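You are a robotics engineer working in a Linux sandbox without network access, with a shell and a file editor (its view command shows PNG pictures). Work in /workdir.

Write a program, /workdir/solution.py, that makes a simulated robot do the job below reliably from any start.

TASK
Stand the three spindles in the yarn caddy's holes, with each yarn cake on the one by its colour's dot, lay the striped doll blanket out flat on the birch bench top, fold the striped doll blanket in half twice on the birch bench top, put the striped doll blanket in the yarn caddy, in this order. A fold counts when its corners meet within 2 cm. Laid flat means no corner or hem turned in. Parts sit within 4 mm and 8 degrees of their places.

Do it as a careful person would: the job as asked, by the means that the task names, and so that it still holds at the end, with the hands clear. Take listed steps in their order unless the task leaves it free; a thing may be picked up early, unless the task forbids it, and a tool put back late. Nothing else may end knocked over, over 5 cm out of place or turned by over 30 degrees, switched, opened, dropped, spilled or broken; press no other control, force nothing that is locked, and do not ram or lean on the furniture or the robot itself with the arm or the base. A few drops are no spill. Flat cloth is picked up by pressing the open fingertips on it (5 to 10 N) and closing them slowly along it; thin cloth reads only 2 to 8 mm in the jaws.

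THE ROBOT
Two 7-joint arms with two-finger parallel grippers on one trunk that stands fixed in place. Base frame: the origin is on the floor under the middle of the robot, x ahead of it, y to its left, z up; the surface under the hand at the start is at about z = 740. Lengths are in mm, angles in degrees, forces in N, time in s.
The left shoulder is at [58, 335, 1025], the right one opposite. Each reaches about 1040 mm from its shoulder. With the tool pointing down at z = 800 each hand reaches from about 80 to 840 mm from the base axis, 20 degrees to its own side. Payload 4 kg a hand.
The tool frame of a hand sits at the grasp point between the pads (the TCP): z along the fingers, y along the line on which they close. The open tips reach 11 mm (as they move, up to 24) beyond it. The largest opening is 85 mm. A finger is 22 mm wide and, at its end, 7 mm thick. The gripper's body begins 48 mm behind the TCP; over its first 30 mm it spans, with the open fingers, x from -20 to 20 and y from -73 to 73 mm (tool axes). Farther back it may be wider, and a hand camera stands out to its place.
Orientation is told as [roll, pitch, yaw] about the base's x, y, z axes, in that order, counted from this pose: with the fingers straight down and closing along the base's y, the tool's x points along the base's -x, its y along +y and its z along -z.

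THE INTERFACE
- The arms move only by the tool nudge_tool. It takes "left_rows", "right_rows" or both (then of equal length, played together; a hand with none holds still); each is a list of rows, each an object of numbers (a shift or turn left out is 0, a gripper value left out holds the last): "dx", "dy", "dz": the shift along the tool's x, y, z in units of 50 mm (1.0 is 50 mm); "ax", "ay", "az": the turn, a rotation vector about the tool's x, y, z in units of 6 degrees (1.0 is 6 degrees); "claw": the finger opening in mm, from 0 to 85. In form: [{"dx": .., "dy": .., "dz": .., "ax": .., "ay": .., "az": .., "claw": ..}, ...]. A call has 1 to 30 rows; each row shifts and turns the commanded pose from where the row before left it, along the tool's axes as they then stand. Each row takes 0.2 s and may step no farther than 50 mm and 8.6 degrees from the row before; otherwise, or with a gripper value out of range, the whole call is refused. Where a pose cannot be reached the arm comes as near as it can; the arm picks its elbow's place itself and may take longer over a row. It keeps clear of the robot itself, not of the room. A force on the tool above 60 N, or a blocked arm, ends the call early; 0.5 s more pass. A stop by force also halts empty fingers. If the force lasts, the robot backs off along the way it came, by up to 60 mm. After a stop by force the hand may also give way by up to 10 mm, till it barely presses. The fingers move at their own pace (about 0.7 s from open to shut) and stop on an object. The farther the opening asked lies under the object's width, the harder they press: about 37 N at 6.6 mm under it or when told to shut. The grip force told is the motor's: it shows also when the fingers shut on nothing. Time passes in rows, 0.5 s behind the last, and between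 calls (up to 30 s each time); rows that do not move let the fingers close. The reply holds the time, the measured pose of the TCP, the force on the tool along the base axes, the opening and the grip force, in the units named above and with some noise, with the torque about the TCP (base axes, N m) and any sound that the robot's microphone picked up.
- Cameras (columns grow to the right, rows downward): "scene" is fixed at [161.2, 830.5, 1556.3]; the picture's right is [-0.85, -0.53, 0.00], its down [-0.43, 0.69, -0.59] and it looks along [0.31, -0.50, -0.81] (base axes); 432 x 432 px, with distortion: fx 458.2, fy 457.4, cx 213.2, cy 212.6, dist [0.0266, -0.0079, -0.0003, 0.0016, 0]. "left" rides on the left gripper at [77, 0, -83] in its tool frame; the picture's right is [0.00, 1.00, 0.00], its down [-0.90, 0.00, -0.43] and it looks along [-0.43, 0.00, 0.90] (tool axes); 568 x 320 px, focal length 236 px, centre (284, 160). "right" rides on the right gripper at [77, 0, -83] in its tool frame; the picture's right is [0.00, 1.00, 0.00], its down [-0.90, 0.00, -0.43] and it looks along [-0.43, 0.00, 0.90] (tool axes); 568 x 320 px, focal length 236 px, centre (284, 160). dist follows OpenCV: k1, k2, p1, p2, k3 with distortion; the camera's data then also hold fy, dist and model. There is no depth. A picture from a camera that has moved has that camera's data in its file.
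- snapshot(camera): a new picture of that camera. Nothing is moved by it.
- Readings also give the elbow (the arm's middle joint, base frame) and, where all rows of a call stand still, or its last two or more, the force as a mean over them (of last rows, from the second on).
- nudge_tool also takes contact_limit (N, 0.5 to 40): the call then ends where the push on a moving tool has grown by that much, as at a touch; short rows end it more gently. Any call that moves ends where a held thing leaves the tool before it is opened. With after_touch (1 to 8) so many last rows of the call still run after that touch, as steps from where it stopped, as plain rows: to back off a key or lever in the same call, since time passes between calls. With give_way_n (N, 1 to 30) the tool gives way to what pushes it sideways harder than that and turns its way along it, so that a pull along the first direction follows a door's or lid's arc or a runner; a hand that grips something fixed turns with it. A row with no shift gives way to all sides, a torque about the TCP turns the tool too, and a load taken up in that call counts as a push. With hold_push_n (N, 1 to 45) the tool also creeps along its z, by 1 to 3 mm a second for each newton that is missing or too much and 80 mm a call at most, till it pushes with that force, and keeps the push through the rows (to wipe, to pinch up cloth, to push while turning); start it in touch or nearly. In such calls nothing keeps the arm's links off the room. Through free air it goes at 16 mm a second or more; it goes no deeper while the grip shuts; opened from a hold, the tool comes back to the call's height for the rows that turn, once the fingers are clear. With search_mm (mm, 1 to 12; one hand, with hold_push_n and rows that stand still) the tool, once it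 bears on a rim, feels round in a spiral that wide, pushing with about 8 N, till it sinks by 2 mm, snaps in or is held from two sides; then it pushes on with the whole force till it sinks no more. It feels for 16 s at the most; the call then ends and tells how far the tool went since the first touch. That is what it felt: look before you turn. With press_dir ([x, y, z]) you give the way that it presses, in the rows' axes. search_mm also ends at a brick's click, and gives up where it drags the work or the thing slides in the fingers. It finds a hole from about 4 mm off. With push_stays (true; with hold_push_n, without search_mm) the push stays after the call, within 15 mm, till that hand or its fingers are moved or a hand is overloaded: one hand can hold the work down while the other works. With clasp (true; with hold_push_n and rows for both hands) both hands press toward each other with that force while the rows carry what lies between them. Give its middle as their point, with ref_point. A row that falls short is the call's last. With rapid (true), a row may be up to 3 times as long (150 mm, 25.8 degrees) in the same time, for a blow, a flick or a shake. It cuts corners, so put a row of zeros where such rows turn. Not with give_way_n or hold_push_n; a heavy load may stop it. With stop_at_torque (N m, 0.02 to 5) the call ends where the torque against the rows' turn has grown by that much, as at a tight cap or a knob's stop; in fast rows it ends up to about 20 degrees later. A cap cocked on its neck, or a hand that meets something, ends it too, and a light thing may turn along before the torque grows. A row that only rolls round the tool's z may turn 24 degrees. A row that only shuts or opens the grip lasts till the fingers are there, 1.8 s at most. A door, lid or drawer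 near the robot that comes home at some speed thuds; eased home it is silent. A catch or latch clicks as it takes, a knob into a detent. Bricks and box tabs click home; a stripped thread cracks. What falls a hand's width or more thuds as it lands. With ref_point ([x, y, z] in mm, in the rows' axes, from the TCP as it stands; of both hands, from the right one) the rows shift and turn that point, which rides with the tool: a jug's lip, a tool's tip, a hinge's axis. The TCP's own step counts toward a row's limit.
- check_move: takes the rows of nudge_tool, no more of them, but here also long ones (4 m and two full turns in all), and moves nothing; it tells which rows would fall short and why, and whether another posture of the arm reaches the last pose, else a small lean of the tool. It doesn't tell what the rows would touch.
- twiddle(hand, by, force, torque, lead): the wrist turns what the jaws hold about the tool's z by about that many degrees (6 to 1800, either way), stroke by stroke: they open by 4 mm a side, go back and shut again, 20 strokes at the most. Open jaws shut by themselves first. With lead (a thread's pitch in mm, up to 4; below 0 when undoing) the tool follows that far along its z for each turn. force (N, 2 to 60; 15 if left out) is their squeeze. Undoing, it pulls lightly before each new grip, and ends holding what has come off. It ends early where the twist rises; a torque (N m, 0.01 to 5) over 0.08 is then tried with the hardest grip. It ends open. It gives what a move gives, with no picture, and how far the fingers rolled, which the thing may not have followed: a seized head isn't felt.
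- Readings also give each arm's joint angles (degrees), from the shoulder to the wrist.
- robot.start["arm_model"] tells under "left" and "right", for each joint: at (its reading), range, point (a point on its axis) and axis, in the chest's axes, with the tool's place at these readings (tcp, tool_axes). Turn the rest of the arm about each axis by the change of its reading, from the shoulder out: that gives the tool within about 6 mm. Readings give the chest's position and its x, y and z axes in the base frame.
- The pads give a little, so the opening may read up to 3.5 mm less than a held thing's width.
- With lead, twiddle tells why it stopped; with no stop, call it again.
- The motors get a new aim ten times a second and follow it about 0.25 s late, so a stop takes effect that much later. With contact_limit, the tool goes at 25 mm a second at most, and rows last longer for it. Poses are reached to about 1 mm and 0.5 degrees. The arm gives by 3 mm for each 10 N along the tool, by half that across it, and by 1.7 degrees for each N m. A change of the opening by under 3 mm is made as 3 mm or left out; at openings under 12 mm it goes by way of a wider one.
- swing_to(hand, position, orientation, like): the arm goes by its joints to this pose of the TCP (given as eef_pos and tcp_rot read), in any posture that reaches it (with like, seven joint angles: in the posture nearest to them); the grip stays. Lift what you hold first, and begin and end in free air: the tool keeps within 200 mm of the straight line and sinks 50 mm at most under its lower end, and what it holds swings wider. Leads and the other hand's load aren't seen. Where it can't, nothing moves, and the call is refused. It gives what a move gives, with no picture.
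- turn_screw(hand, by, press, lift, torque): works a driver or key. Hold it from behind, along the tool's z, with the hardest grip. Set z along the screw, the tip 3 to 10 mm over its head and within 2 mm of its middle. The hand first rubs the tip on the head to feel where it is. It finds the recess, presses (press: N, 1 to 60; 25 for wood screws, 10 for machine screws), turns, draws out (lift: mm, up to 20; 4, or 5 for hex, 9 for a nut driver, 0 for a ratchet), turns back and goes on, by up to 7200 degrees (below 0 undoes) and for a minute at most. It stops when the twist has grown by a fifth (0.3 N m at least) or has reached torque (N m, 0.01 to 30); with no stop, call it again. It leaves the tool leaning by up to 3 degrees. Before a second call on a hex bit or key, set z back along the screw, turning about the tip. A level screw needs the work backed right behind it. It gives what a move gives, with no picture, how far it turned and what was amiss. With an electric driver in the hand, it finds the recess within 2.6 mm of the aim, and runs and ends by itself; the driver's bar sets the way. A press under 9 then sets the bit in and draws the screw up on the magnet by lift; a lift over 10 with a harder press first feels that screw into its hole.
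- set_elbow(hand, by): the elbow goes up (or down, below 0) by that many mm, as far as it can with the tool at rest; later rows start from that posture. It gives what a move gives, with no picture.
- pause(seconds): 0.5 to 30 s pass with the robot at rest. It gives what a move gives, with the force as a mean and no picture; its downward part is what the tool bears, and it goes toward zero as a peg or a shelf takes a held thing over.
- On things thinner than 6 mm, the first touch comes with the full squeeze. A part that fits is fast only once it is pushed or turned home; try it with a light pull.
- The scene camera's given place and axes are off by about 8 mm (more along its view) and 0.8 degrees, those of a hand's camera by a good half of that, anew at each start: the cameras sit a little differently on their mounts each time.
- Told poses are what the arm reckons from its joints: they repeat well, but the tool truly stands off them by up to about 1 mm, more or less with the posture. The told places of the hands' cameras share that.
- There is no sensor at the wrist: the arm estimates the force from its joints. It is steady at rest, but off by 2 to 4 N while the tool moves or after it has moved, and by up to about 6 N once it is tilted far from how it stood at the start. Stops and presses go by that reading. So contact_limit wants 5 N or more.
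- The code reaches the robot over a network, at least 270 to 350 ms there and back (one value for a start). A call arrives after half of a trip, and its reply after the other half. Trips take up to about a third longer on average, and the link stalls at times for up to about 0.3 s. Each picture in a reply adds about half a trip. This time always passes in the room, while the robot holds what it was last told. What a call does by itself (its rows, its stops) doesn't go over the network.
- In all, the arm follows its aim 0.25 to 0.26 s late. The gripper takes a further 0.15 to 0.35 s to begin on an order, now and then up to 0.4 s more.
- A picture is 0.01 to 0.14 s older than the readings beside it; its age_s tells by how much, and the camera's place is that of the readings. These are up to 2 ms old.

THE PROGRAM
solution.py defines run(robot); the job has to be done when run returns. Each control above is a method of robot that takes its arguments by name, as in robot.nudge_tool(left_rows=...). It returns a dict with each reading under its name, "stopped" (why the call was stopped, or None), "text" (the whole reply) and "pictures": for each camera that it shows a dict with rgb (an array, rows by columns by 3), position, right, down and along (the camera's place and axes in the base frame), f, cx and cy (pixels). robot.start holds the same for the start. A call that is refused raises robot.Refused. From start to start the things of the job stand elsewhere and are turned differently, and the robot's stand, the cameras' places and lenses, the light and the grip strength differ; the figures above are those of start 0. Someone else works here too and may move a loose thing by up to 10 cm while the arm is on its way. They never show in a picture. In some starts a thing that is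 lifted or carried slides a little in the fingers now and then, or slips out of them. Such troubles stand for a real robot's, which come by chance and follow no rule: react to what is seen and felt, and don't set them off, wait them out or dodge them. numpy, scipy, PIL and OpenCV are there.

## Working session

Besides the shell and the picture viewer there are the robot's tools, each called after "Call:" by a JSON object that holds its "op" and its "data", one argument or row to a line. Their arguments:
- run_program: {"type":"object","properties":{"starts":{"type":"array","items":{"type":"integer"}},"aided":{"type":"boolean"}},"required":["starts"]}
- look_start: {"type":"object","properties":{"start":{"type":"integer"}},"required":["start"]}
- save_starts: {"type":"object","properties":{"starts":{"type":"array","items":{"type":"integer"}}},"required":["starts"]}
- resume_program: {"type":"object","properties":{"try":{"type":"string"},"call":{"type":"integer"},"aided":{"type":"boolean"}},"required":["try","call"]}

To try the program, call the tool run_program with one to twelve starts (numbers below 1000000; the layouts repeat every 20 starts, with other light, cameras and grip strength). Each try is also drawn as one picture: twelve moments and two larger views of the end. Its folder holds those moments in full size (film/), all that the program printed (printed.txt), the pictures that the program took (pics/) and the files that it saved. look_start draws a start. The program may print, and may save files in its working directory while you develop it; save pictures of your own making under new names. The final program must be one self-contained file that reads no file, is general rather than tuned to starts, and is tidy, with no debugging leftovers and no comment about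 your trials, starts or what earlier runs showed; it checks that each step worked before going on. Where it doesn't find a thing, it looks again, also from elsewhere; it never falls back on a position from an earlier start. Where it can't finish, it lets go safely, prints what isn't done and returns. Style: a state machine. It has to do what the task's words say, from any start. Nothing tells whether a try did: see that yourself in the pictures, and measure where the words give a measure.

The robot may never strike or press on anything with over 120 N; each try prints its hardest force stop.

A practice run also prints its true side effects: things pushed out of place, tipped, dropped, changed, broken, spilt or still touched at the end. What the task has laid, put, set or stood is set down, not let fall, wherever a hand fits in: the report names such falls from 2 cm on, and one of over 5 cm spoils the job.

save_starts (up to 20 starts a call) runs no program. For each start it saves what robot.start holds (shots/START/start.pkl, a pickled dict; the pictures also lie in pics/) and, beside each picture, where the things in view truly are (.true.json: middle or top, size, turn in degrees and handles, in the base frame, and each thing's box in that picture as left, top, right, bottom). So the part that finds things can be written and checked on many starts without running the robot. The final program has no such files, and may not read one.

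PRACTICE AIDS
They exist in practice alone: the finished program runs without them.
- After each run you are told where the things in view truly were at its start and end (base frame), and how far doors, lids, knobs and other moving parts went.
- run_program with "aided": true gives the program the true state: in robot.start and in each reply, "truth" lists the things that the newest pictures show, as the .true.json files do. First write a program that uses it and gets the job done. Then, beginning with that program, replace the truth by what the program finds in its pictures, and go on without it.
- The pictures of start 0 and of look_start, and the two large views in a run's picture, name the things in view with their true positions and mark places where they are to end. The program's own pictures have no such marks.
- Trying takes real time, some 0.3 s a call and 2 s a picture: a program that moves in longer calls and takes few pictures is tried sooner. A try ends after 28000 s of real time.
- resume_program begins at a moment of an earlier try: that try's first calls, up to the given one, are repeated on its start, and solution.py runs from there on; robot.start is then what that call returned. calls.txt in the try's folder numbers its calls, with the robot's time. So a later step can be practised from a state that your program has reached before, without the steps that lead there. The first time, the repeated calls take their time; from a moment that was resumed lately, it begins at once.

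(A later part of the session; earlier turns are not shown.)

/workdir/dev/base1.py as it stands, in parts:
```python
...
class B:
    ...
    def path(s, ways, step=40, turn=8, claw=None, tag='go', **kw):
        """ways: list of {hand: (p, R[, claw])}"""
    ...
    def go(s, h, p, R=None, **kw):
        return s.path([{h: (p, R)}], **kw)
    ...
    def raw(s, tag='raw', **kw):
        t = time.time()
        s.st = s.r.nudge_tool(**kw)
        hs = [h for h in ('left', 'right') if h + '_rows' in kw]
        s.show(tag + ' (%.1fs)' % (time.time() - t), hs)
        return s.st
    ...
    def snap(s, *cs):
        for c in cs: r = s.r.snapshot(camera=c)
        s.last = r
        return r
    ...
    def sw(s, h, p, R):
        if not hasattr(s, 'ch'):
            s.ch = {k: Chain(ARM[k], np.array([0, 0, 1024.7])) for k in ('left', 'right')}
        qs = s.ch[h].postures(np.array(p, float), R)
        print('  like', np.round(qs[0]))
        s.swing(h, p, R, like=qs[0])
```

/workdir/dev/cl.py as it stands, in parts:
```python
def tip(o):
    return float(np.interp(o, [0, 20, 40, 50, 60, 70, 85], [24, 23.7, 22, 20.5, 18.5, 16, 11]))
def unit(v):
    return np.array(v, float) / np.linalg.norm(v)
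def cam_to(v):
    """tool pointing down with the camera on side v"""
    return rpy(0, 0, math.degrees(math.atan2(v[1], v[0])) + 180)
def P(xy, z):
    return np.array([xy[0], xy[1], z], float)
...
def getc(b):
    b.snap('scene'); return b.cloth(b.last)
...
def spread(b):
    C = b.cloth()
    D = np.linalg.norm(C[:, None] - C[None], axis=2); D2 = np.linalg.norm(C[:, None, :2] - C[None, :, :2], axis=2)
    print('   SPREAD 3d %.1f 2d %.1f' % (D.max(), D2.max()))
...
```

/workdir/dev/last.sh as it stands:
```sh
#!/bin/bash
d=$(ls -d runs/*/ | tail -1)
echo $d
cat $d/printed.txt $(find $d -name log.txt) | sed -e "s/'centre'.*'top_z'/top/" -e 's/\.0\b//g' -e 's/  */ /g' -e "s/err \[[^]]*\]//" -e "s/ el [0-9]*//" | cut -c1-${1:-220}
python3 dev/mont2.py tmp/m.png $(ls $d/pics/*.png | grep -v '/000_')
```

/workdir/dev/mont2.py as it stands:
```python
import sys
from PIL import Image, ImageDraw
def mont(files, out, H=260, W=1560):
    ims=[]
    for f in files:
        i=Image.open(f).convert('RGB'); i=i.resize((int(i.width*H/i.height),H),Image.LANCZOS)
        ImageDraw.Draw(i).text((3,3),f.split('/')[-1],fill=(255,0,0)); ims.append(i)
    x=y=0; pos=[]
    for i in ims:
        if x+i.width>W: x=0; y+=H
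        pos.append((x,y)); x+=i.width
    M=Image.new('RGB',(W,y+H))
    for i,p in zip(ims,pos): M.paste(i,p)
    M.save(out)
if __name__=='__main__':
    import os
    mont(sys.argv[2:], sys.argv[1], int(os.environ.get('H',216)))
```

View /workdir/tmp/m.png

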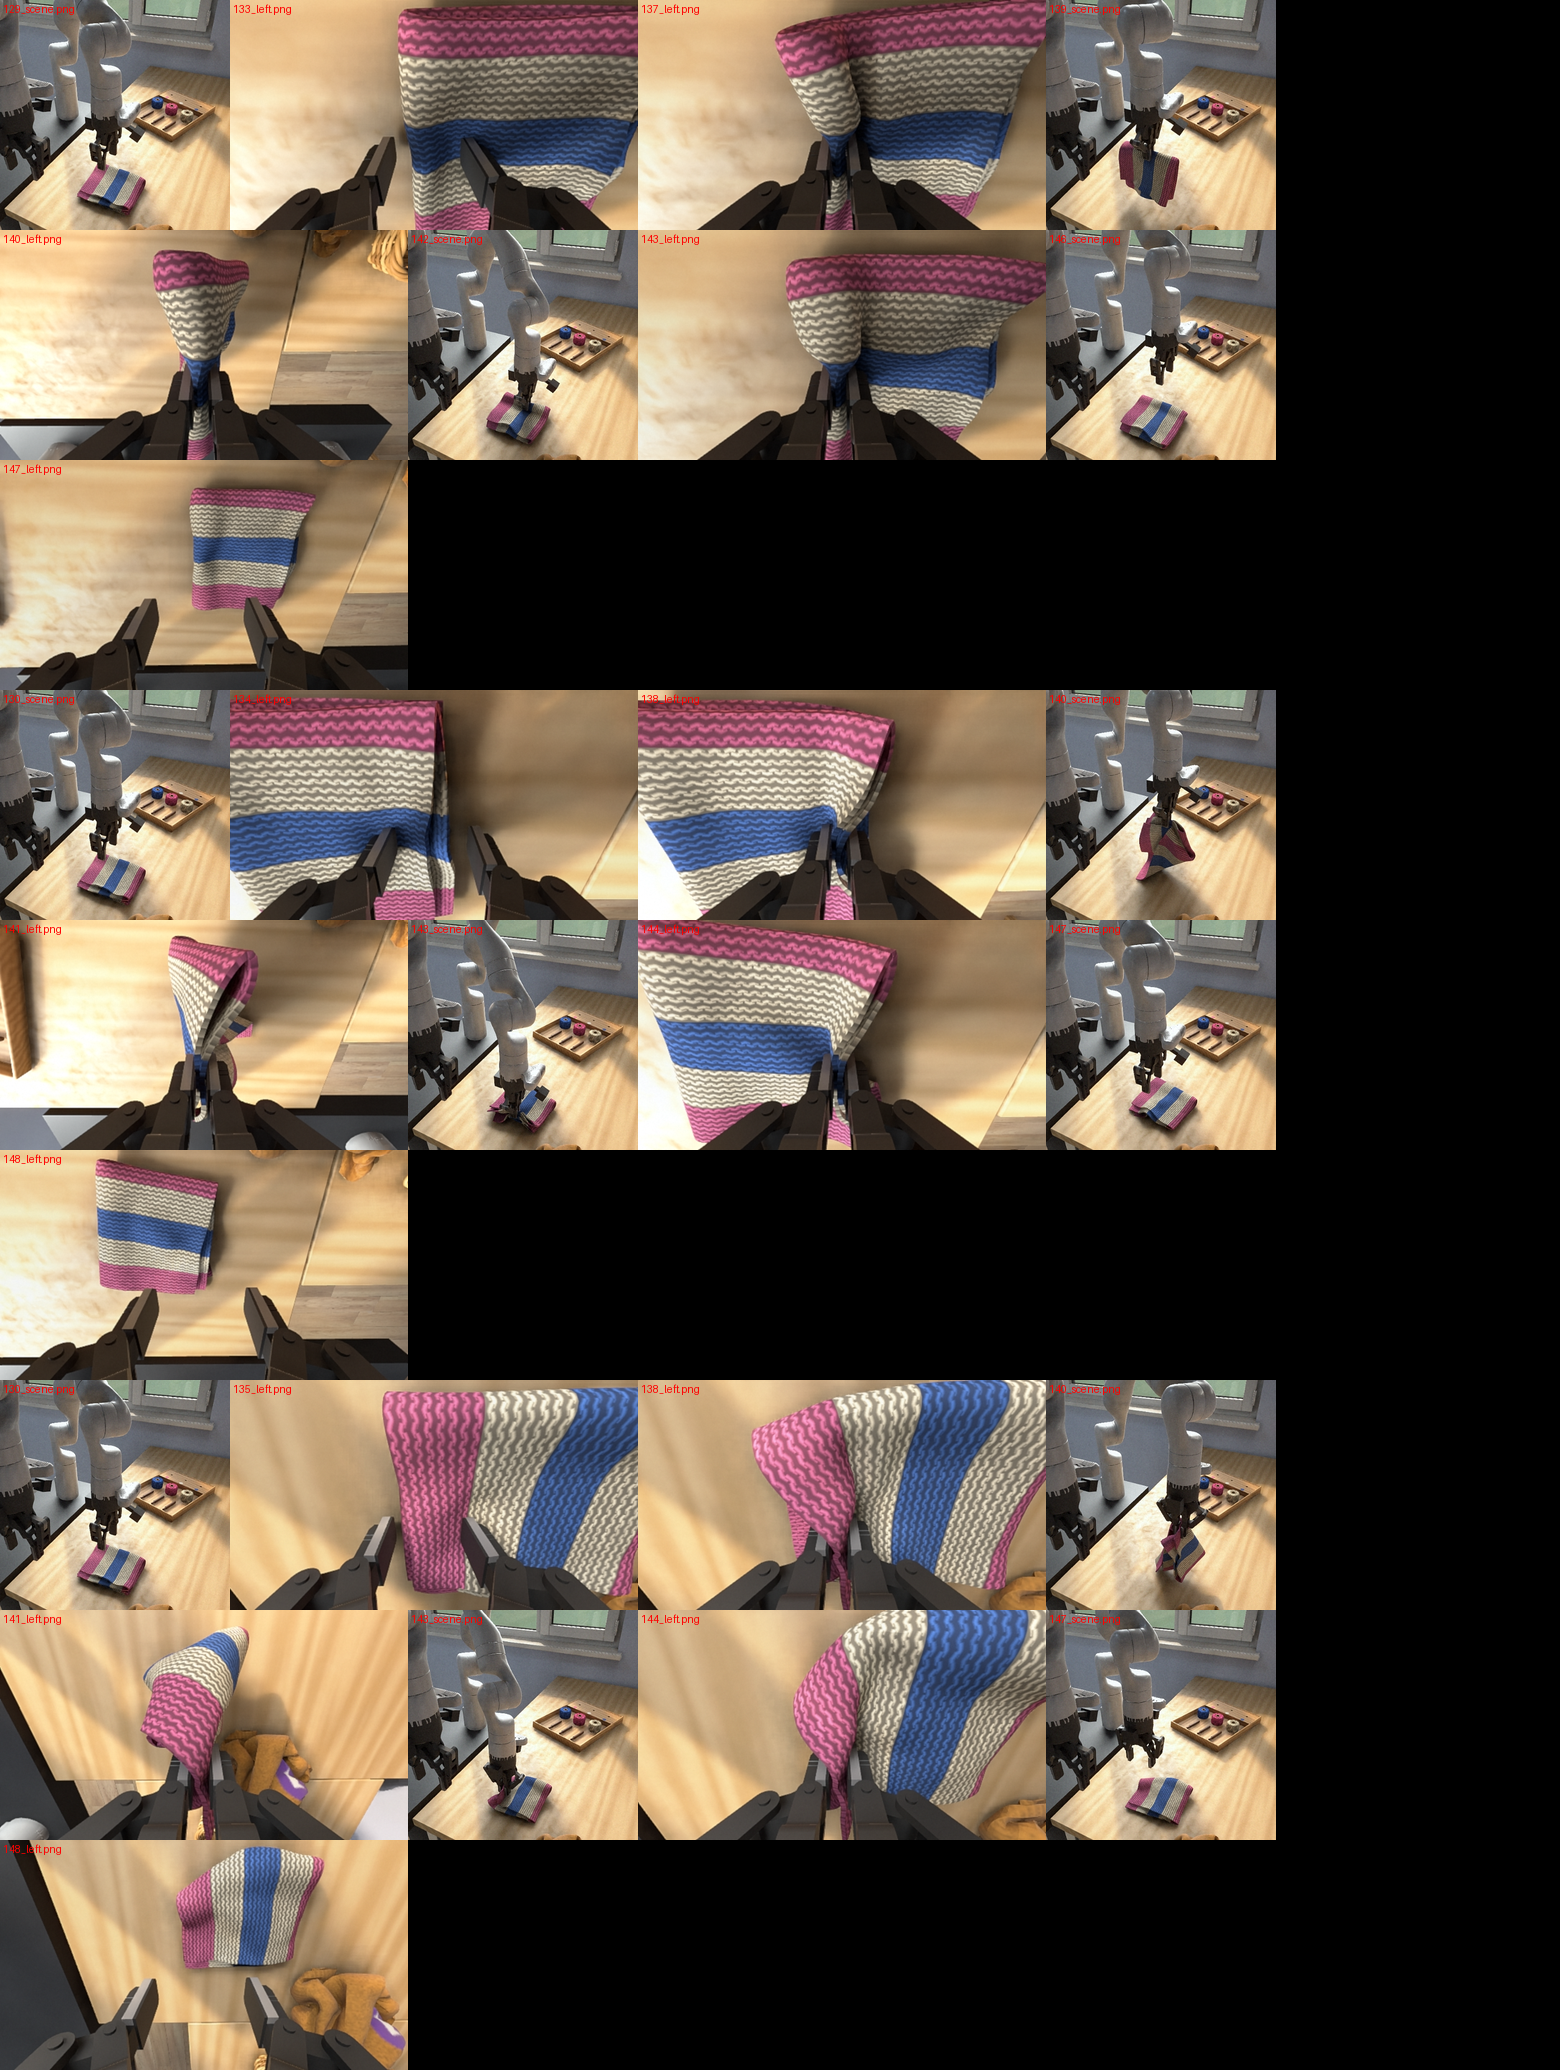

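```bash
cd /workdir && cat >> dev/cl.py <<'EOF'
def rolled(R, n, phi):
    ax = np.array([-n[1], n[0], 0.])
    return Rot.from_rotvec(ax * math.radians(phi)).as_matrix() @ R
def tips_pose(e, n, R, o, phi, inner, z):
    Rr = rolled(R, n, phi); n3 = np.array([n[0], n[1], 0.]); c, s = math.cos(math.radians(phi)), math.sin(math.radians(phi))
    ev = n3 * c + np.array([0, 0, -s]); zt = Rr[:, 2]
    off = zt * tip(o) - ev * o / 2
    low = (zt * tip(o) + ev * (o / 2 + 6.5))[2]
    p = P(np.array(e) - n * inner - off[:2], z - low)
    return p, Rr
def carry2(b, e, n, length, cam, sched, inner=40, z=739, rel=746, hold=None):
    n = unit(n); R = cam_to(cam); h = 'left'; e = np.array(e, float)
    o, phi = sched[0]
    b.sw(h, P(e, 900), R)
    p, Rr = tips_pose(e, n, R, o, phi, inner, z)
    b.path([{h: (p + [0, 0, 40], Rr, o)}]); b.path([{h: (p, Rr, o)}], step=15)
    b.path([{h: (*tips_pose(e, n, R, max(o, 8), phi, inner, z), o)} for o, phi in sched[1:]])
    b.raw(left_rows=[{'claw': 0}]); b.snap(h); spread(b)
    hold = sched[-1][1] if hold is None else hold
    def at(*sz):
        b.path([{h: tips_pose(e, n, R, 12, hold, s, zz)} for s, zz in sz], step=25); spread(b)
    at((inner + 5, 785), (inner + 40, 845), (length - 20, 930)); b.snap('scene', 'left')
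    at((length - 20, 755 + length - inner), (length - 50, 730 + length - inner), (inner + 15, 785), (inner - 10, rel))
    b.raw(left_rows=[{'claw': 50}]); spread(b)
    at((inner - 50, rel + 15), (inner - 50, 880)); b.snap('scene', 'left')
S1 = [(56, 10), (52, 11), (48, 12), (44, 13), (40, 14), (36, 15), (32, 17), (28, 19), (24, 21), (20, 23), (16, 25), (0, 25)]
EOF
cat > dev/e7.py <<'EOF'
def run(robot):
    b = B(robot)
    getc(b)
    carry2(b, [352, -42], [-1, -1], 215, [-1, 1], S1, inner=46)
EOF
cat > dev/mk.sh <<'EOF'
cat dev/base1.py dev/kin.py dev/armdata.py dev/cl.py dev/$1 > solution.py
EOF
cat > dev/brief.sh <<'EOF'
H=200 dev/last.sh | sed -e 's/ q \[.*//' -e 's/ t [0-9.]*$//' -e "s/'own_corners': //" -e "s/, 'lies_open.*//" | grep -v 'open 60\|like\|swing' | awk '/^go|^raw/{printf "%s\n", $0; next} {print}' | sed -e 's/^go ([^)]*) left at//' -e 's/^raw ([^)]*) left at.*F/ F/'; cp tmp/m.png tmp/m$1.png
EOF
cat > dev/stack.py <<'EOF'
import sys
from PIL import Image
ims=[Image.open(f'tmp/m{k}.png') for k in sys.argv[1]]
M=Image.new('RGB',(1560,sum(i.height for i in ims))); y=0
for i in ims: M.paste(i,(0,y)); y+=i.height
M.save('tmp/m.png')
EOF
sed -i 's/W=1560/W=1700/' dev/mont2.py; sed -i 's/1560/1700/' dev/stack.py; sh dev/mk.sh e7.py
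```

```text
(no output)
```

Call:
{"op": "resume_program", "data": {
  "try": "runs/011_start17",
  "call": 102,
  "aided": true
}}

```text
start 17: the program ran to its end; ended at 187 s after 15 calls; force stops 0; side effects: none; picture: runs/015_start17/film.png
truly, at the start (base frame, mm): caddy spindle middle [385.0, 475.0, 752.0], turned -21.0 degrees; yarn cake middle [474.0, 542.0, 766.0], turned 159.0 degrees; caddy spindle middle [441.0, 454.0, 752.0], turned -21.0 degrees; yarn cake middle [548.0, 514.0, 766.0], turned 159.0 degrees; caddy spindle middle [497.0, 433.0, 752.0], turned -21.0 degrees; yarn cake middle [399.0, 570.0, 766.0], turned 159.0 degrees; striped doll blanket middle [397.0, 171.0, 765.0], its own corners [[412.0, 152.0, 743.0], [412.0, 260.0, 743.0], [352.0, 236.0, 758.0], [327.0, 44.0, 743.0]], 26% lying open; birch bench top top [585.0, 455.0, 740.0], turned -90.0 degrees; yarn caddy top [456.0, 496.0, 746.0], turned -21.0 degrees; yarn caddy middle [472.0, 537.0, 756.0], turned -21.0 degrees; orange jumper middle [613.0, -137.0, 769.0], its own corners (two of the hem, then the upper outer ends) [[719.0, -144.0, 744.0], [515.0, -207.0, 743.0], [559.0, -148.0, 743.0], [610.0, -86.0, 743.0]], the middle of its top edge [644.0, -191.0, 741.0], 17% lying open
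truly, at the end (base frame, mm): caddy spindle middle [385.0, 475.0, 752.0], turned -21.0 degrees; yarn cake middle [474.0, 542.0, 766.0], turned 159.0 degrees; caddy spindle middle [441.0, 454.0, 752.0], turned -21.0 degrees; yarn cake middle [548.0, 514.0, 766.0], turned 159.0 degrees; caddy spindle middle [497.0, 433.0, 752.0], turned -21.0 degrees; yarn cake middle [399.0, 570.0, 766.0], turned 159.0 degrees; striped doll blanket middle [431.0, 28.0, 752.0], its own corners [[349.0, -39.0, 747.0], [355.0, -48.0, 751.0], [355.0, -31.0, 759.0], [358.0, -39.0, 743.0]], 27% lying open; birch bench top top [585.0, 455.0, 740.0], turned -90.0 degrees; yarn caddy top [456.0, 496.0, 746.0], turned -21.0 degrees; orange jumper middle [613.0, -137.0, 769.0], its own corners (two of the hem, then the upper outer ends) [[719.0, -144.0, 744.0], [515.0, -207.0, 743.0], [559.0, -148.0, 743.0], [610.0, -86.0, 743.0]], the middle of its top edge [644.0, -191.0, 741.0], 17% lying open; low basket middle [618.0, -345.0, 770.0], turned -87.0 degrees
```

```bash
cd /workdir; sh dev/brief.sh A; sed -i 's/carry2(b.*/carry2(b, [435, 102], [0, 1], 145, [1, 0], [(o, 40) for o in (64, 58, 52, 46, 40, 34, 28, 22, 16, 0)], inner=36)/' dev/e7.py; sh dev/mk.sh e7.py
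```

```text
runs/015_start17/
 cloth {top: 770, [[349, -39, 747], [355, -48, 751], [355, -31, 759], [358, -39, 743]]
 [362.6 -31.3 807.6] [ 9.3 -0.1 -44.9]  F [0.2, 0.3, -1] open 55.9 0.1
 [362.1 -31.7 806.9] [ 9.5 0.2 -44.9]  F [0.3, 0.2, -1.3] open 55.9 0
 [362.1 -31.6 806.9] [ 9.5 0.2 -44.9]  F [0.4, 0.3, -1.3] open 52 0
 F [0.2, 0.2, -1.8] open 0 20.2
 cloth {top: 770, [[349, -39, 747], [355, -48, 751], [355, -31, 759], [358, -39, 743]]
 SPREAD 3d 18.8 2d 17
 [362.3 -31.9 806.5] [ 9.5 0.2 -44.9]  F [0.1, 0.3, -1.9] open 0 19.7
 cloth {top: 770, [[349, -39, 747], [355, -48, 751], [355, -31, 759], [358, -39, 743]]
 SPREAD 3d 18.8 2d 17
 [406.5 12. 845.4] [ 25. -0.3 -44.9]  F [-0.7, -1.3, -1.5] open 0 19.9
 cloth {top: 770, [[349, -39, 747], [355, -48, 751], [355, -31, 759], [358, -39, 743]]
 SPREAD 3d 18.8 2d 17
 F [-0.7, -1.3, -1.6] open 50.4 0.1
 cloth {top: 770, [[349, -39, 747], [355, -48, 751], [355, -31, 759], [358, -39, 743]]
 SPREAD 3d 18.8 2d 17
 [406.5 12. 845.4] [ 25. -0.3 -44.8]  F [-0.8, -1.3, -1.5] open 50.4 0.1
 cloth {top: 770, [[349, -39, 747], [355, -48, 751], [355, -31, 759], [358, -39, 743]]
 SPREAD 3d 18.8 2d 17
```

Call:
{"op": "resume_program", "data": {
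  "try": "runs/011_start17",
  "call": 102,
  "aided": true
}}

```text
start 17: the program ran to its end; ended at 180 s after 15 calls; force stops 0; side effects: none; picture: runs/016_start17/film.png
truly, at the start (base frame, mm): caddy spindle middle [385.0, 475.0, 752.0], turned -21.0 degrees; yarn cake middle [474.0, 542.0, 766.0], turned 159.0 degrees; caddy spindle middle [441.0, 454.0, 752.0], turned -21.0 degrees; yarn cake middle [548.0, 514.0, 766.0], turned 159.0 degrees; caddy spindle middle [497.0, 433.0, 752.0], turned -21.0 degrees; yarn cake middle [399.0, 570.0, 766.0], turned 159.0 degrees; striped doll blanket middle [397.0, 171.0, 765.0], its own corners [[412.0, 152.0, 743.0], [412.0, 260.0, 743.0], [352.0, 236.0, 758.0], [327.0, 44.0, 743.0]], 26% lying open; birch bench top top [585.0, 455.0, 740.0], turned -90.0 degrees; yarn caddy top [456.0, 496.0, 746.0], turned -21.0 degrees; yarn caddy middle [472.0, 537.0, 756.0], turned -21.0 degrees; orange jumper middle [613.0, -137.0, 769.0], its own corners (two of the hem, then the upper outer ends) [[719.0, -144.0, 744.0], [515.0, -207.0, 743.0], [559.0, -148.0, 743.0], [610.0, -86.0, 743.0]], the middle of its top edge [644.0, -191.0, 741.0], 17% lying open
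truly, at the end (base frame, mm): caddy spindle middle [385.0, 475.0, 752.0], turned -21.0 degrees; yarn cake middle [474.0, 542.0, 766.0], turned 159.0 degrees; caddy spindle middle [441.0, 454.0, 752.0], turned -21.0 degrees; yarn cake middle [548.0, 514.0, 766.0], turned 159.0 degrees; caddy spindle middle [497.0, 433.0, 752.0], turned -21.0 degrees; yarn cake middle [399.0, 570.0, 766.0], turned 159.0 degrees; striped doll blanket middle [424.0, 29.0, 758.0], its own corners [[388.0, -12.0, 743.0], [387.0, -24.0, 743.0], [353.0, -22.0, 752.0], [423.0, 18.0, 743.0]], 23% lying open; birch bench top top [585.0, 455.0, 740.0], turned -90.0 degrees; yarn caddy top [456.0, 496.0, 746.0], turned -21.0 degrees; orange jumper middle [613.0, -137.0, 769.0], its own corners (two of the hem, then the upper outer ends) [[719.0, -144.0, 744.0], [515.0, -207.0, 743.0], [559.0, -148.0, 743.0], [610.0, -86.0, 743.0]], the middle of its top edge [644.0, -191.0, 741.0], 17% lying open; low basket middle [618.0, -345.0, 770.0], turned -87.0 degrees
```

```bash
cd /workdir; sh dev/brief.sh B; python3 dev/stack.py AB
```

```text
runs/016_start17/
 cloth {top: 770, [[349, -39, 747], [355, -48, 751], [355, -31, 759], [358, -39, 743]]
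 [435.3 101.5 817.6] [ 39.8 0.2 179.9]  F [-0.3, -1.3, 0] open 64 0
 [434.6 101.8 777.6] [ 40. 0. 179.9]  F [0.1, 0.7, 1.3] open 63.7 0
 [435.2 85. 766.4] [ 40.1 0.3 179.8]  F [0, 2.3, 7.9] open 9.6 24.3
 F [0.1, 2.4, 7.3] open 9.6 23.6
 cloth {top: 770, [[348, -38, 747], [353, -48, 751], [353, -32, 759], [356, -39, 743]]
 SPREAD 3d 17.9 2d 16
 [434.5 -3.2 956.1] [ 40.1 0. 179.8]  F [-0.4, 0.5, -1.2] open 8.3 20.6
 cloth {top: 957, [[392, -13, 798], [389, -18, 801], [378, -27, 829], [409, 8, 795]]
 SPREAD 3d 57.8 2d 46.8
 [434.6 95.8 773.8] [ 40.9 0.2 179.8]  F [-0.7, -2.5, 4.1] open 8.8 22.7
 cloth {top: 799, [[387, -12, 743], [389, -20, 743], [360, -24, 757], [425, 20, 743]]
 SPREAD 3d 79.7 2d 78.5
 F [-0.7, -1.4, 0.8] open 50.4 0
 cloth {top: 786, [[388, -12, 743], [387, -24, 743], [353, -23, 751], [423, 18, 743]]
 SPREAD 3d 81.5 2d 81.1
 [434.3 136.2 906.2] [ 39.8 -0.1 -179.8]  F [0.2, -0.4, -0.3] open 49.9 0.1
 cloth {top: 785, [[388, -12, 743], [387, -24, 743], [353, -22, 752], [423, 18, 743]]
 SPREAD 3d 81.1 2d 80.6
```

View /workdir/tmp/m.png

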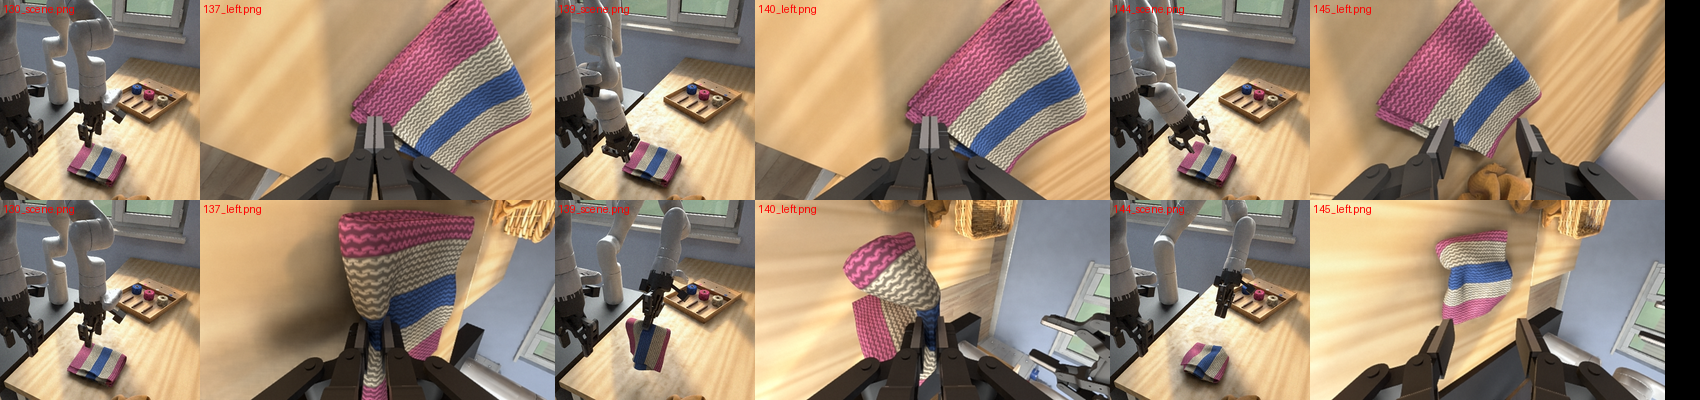

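```bash
cd /workdir && cat > dev/e7.py <<'EOF'
def run(robot):
    b = B(robot)
    getc(b)
    b.go('right', [400, -500, 1050])
    carry2(b, [352, -42], [-1, -1], 215, [-1, 1], S1, inner=46)
EOF
sh dev/mk.sh e7.py
```

```text
(no output)
```

Call:
{"op": "resume_program", "data": {
  "try": "runs/011_start17",
  "call": 102,
  "aided": true
}}

```text
start 17: the program ran to its end; ended at 193 s after 16 calls; force stops 0; side effects: none; picture: runs/017_start17/film.png
truly, at the start (base frame, mm): caddy spindle middle [385.0, 475.0, 752.0], turned -21.0 degrees; yarn cake middle [474.0, 542.0, 766.0], turned 159.0 degrees; caddy spindle middle [441.0, 454.0, 752.0], turned -21.0 degrees; yarn cake middle [548.0, 514.0, 766.0], turned 159.0 degrees; caddy spindle middle [497.0, 433.0, 752.0], turned -21.0 degrees; yarn cake middle [399.0, 570.0, 766.0], turned 159.0 degrees; striped doll blanket middle [397.0, 171.0, 765.0], its own corners [[412.0, 152.0, 743.0], [412.0, 260.0, 743.0], [352.0, 236.0, 758.0], [327.0, 44.0, 743.0]], 26% lying open; birch bench top top [585.0, 455.0, 740.0], turned -90.0 degrees; yarn caddy top [456.0, 496.0, 746.0], turned -21.0 degrees; yarn caddy middle [472.0, 537.0, 756.0], turned -21.0 degrees; orange jumper middle [613.0, -137.0, 769.0], its own corners (two of the hem, then the upper outer ends) [[719.0, -144.0, 744.0], [515.0, -207.0, 743.0], [559.0, -148.0, 743.0], [610.0, -86.0, 743.0]], the middle of its top edge [644.0, -191.0, 741.0], 17% lying open
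truly, at the end (base frame, mm): caddy spindle middle [385.0, 475.0, 752.0], turned -21.0 degrees; yarn cake middle [474.0, 542.0, 766.0], turned 159.0 degrees; caddy spindle middle [441.0, 454.0, 752.0], turned -21.0 degrees; yarn cake middle [548.0, 514.0, 766.0], turned 159.0 degrees; caddy spindle middle [497.0, 433.0, 752.0], turned -21.0 degrees; yarn cake middle [399.0, 570.0, 766.0], turned 159.0 degrees; striped doll blanket middle [421.0, 30.0, 754.0], its own corners [[358.0, -38.0, 743.0], [360.0, -47.0, 743.0], [353.0, -37.0, 758.0], [371.0, -30.0, 743.0]], 26% lying open; birch bench top top [585.0, 455.0, 740.0], turned -90.0 degrees; yarn caddy top [456.0, 496.0, 746.0], turned -21.0 degrees; orange jumper middle [613.0, -137.0, 769.0], its own corners (two of the hem, then the upper outer ends) [[719.0, -144.0, 744.0], [515.0, -207.0, 743.0], [559.0, -148.0, 743.0], [610.0, -86.0, 743.0]], the middle of its top edge [644.0, -191.0, 741.0], 17% lying open; low basket middle [618.0, -345.0, 770.0], turned -87.0 degrees
```

```bash
cd /workdir; sh dev/brief.sh A; sed -i 's/carry2(b.*/carry2(b, [352, -12], [-1, 0], 170, [0, 1], S1, inner=42)/' dev/e7.py; sh dev/mk.sh e7.py
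```

```text
runs/017_start17/
 cloth {top: 770, [[349, -39, 747], [355, -48, 751], [355, -31, 759], [358, -39, 743]]
 [362.9 -31.3 804. ] [ 9.9 -0.1 -45.1]  F [-0.9, -0.4, -1.1] open 55.9 0.1
 [362.9 -31. 765.8] [ 10.1 -0.2 -44.9]  F [-1.6, -0.1, 2.3] open 56.7 1.4
 [375.2 -20.2 769.3] [ 25.2 -0.3 -44.9]  F [-2.1, -0.4, 6] open 8.8 24.7
 F [-2.1, -0.4, 6.2] open 8.8 25
 cloth {top: 774, [[376, -14, 752], [382, -23, 755], [374, -19, 774], [381, -16, 746]]
 SPREAD 3d 29 2d 10.8
 [479. 85.2 957.2] [ 25. -0.2 -44.9]  F [-0.5, 0.5, -2.6] open 8.3 24.6
 cloth {top: 962, [[480, 92, 940], [486, 83, 943], [478, 86, 962], [485, 89, 934]]
 SPREAD 3d 29 2d 10.8
 [366.9 -27.3 773.5] [ 25.2 -0.2 -44.9]  F [0.1, 0, 1.1] open 8.1 23.9
 cloth {top: 778, [[368, -20, 756], [374, -29, 759], [366, -26, 778], [373, -23, 751]]
 SPREAD 3d 28.1 2d 10.8
 F [-0.2, -0.4, -1.9] open 50.7 0.1
 cloth {top: 780, [[360, -38, 746], [360, -43, 754], [359, -36, 769], [373, -29, 744]]
 SPREAD 3d 29.5 2d 19.1
 [338.8 -55.4 907.6] [ 24.8 -0.1 -45. ]  F [-2.4, -0.3, -1.7] open 50.7 0
 cloth {top: 778, [[358, -38, 743], [360, -47, 743], [353, -37, 758], [371, -30, 743]]
 SPREAD 3d 24.5 2d 20.2
```

Call:
{"op": "resume_program", "data": {
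  "try": "runs/011_start17",
  "call": 102,
  "aided": true
}}

```text
start 17: the program ran to its end; ended at 186 s after 16 calls; force stops 0; side effects: none; picture: runs/018_start17/film.png
truly, at the start (base frame, mm): caddy spindle middle [385.0, 475.0, 752.0], turned -21.0 degrees; yarn cake middle [474.0, 542.0, 766.0], turned 159.0 degrees; caddy spindle middle [441.0, 454.0, 752.0], turned -21.0 degrees; yarn cake middle [548.0, 514.0, 766.0], turned 159.0 degrees; caddy spindle middle [497.0, 433.0, 752.0], turned -21.0 degrees; yarn cake middle [399.0, 570.0, 766.0], turned 159.0 degrees; striped doll blanket middle [397.0, 171.0, 765.0], its own corners [[412.0, 152.0, 743.0], [412.0, 260.0, 743.0], [352.0, 236.0, 758.0], [327.0, 44.0, 743.0]], 26% lying open; birch bench top top [585.0, 455.0, 740.0], turned -90.0 degrees; yarn caddy top [456.0, 496.0, 746.0], turned -21.0 degrees; yarn caddy middle [472.0, 537.0, 756.0], turned -21.0 degrees; orange jumper middle [613.0, -137.0, 769.0], its own corners (two of the hem, then the upper outer ends) [[719.0, -144.0, 744.0], [515.0, -207.0, 743.0], [559.0, -148.0, 743.0], [610.0, -86.0, 743.0]], the middle of its top edge [644.0, -191.0, 741.0], 17% lying open
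truly, at the end (base frame, mm): caddy spindle middle [385.0, 475.0, 752.0], turned -21.0 degrees; yarn cake middle [474.0, 542.0, 766.0], turned 159.0 degrees; caddy spindle middle [441.0, 454.0, 752.0], turned -21.0 degrees; yarn cake middle [548.0, 514.0, 766.0], turned 159.0 degrees; caddy spindle middle [497.0, 433.0, 752.0], turned -21.0 degrees; yarn cake middle [399.0, 570.0, 766.0], turned 159.0 degrees; striped doll blanket middle [427.0, 17.0, 753.0], its own corners [[351.0, -33.0, 743.0], [347.0, -46.0, 748.0], [346.0, -33.0, 764.0], [370.0, -37.0, 749.0]], 26% lying open; birch bench top top [585.0, 455.0, 740.0], turned -90.0 degrees; yarn caddy top [456.0, 496.0, 746.0], turned -21.0 degrees; orange jumper middle [613.0, -137.0, 769.0], its own corners (two of the hem, then the upper outer ends) [[719.0, -144.0, 744.0], [515.0, -207.0, 743.0], [559.0, -148.0, 743.0], [610.0, -86.0, 743.0]], the middle of its top edge [644.0, -191.0, 741.0], 17% lying open; low basket middle [618.0, -345.0, 770.0], turned -87.0 degrees
```

```bash
cd /workdir; sh dev/brief.sh B; python3 dev/stack.py AB
```

```text
runs/018_start17/
 cloth {top: 770, [[349, -39, 747], [355, -48, 751], [355, -31, 759], [358, -39, 743]]
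 [362.8 -12.3 804.2] [ 9.9 0.1 -89.9]  F [-0.6, 0.5, -2.6] open 55.9 0.1
 [363.5 -12.1 766.1] [ 10.2 0. -89.9]  F [-0.6, -0.8, 3.1] open 56.4 0.7
 [380.1 -13. 769.9] [ 25.3 -0.4 -90. ]  F [-4.9, -0.2, 11.1] open 9.9 24.4
 F [-3.4, -0.6, 9.9] open 9.9 24.1
 cloth {top: 786, [[384, -35, 751], [377, -45, 751], [376, -34, 779], [382, -35, 748]]
 SPREAD 3d 31.6 2d 12.2
 [486.7 -11.2 957.1] [ 25. 0. -89.9]  F [-1, -0.6, -2.8] open 9.1 23
 cloth {top: 970, [[491, -33, 938], [484, -43, 938], [483, -33, 966], [490, -33, 933]]
 SPREAD 3d 33.7 2d 12.2
 [369. -12.2 773.9] [ 25.4 -0.1 -89.9]  F [-0.2, 0.3, 1.5] open 9.1 22.7
 cloth {top: 786, [[374, -34, 755], [366, -44, 755], [365, -34, 782], [373, -34, 750]]
 SPREAD 3d 33 2d 12.8
 F [-1.3, -1.4, -2] open 49.9 0.1
 cloth {top: 775, [[357, -33, 747], [349, -46, 754], [349, -33, 774], [370, -37, 751]]
 SPREAD 3d 31.4 2d 22.8
 [328.1 -11.9 907.7] [ 25.2 -0.1 -90. ]  F [-1.4, -0.7, -1.5] open 49.9 0
 cloth {top: 773, [[351, -33, 743], [347, -46, 748], [346, -33, 764], [370, -37, 749]]
 SPREAD 3d 28.6 2d 24.7
```

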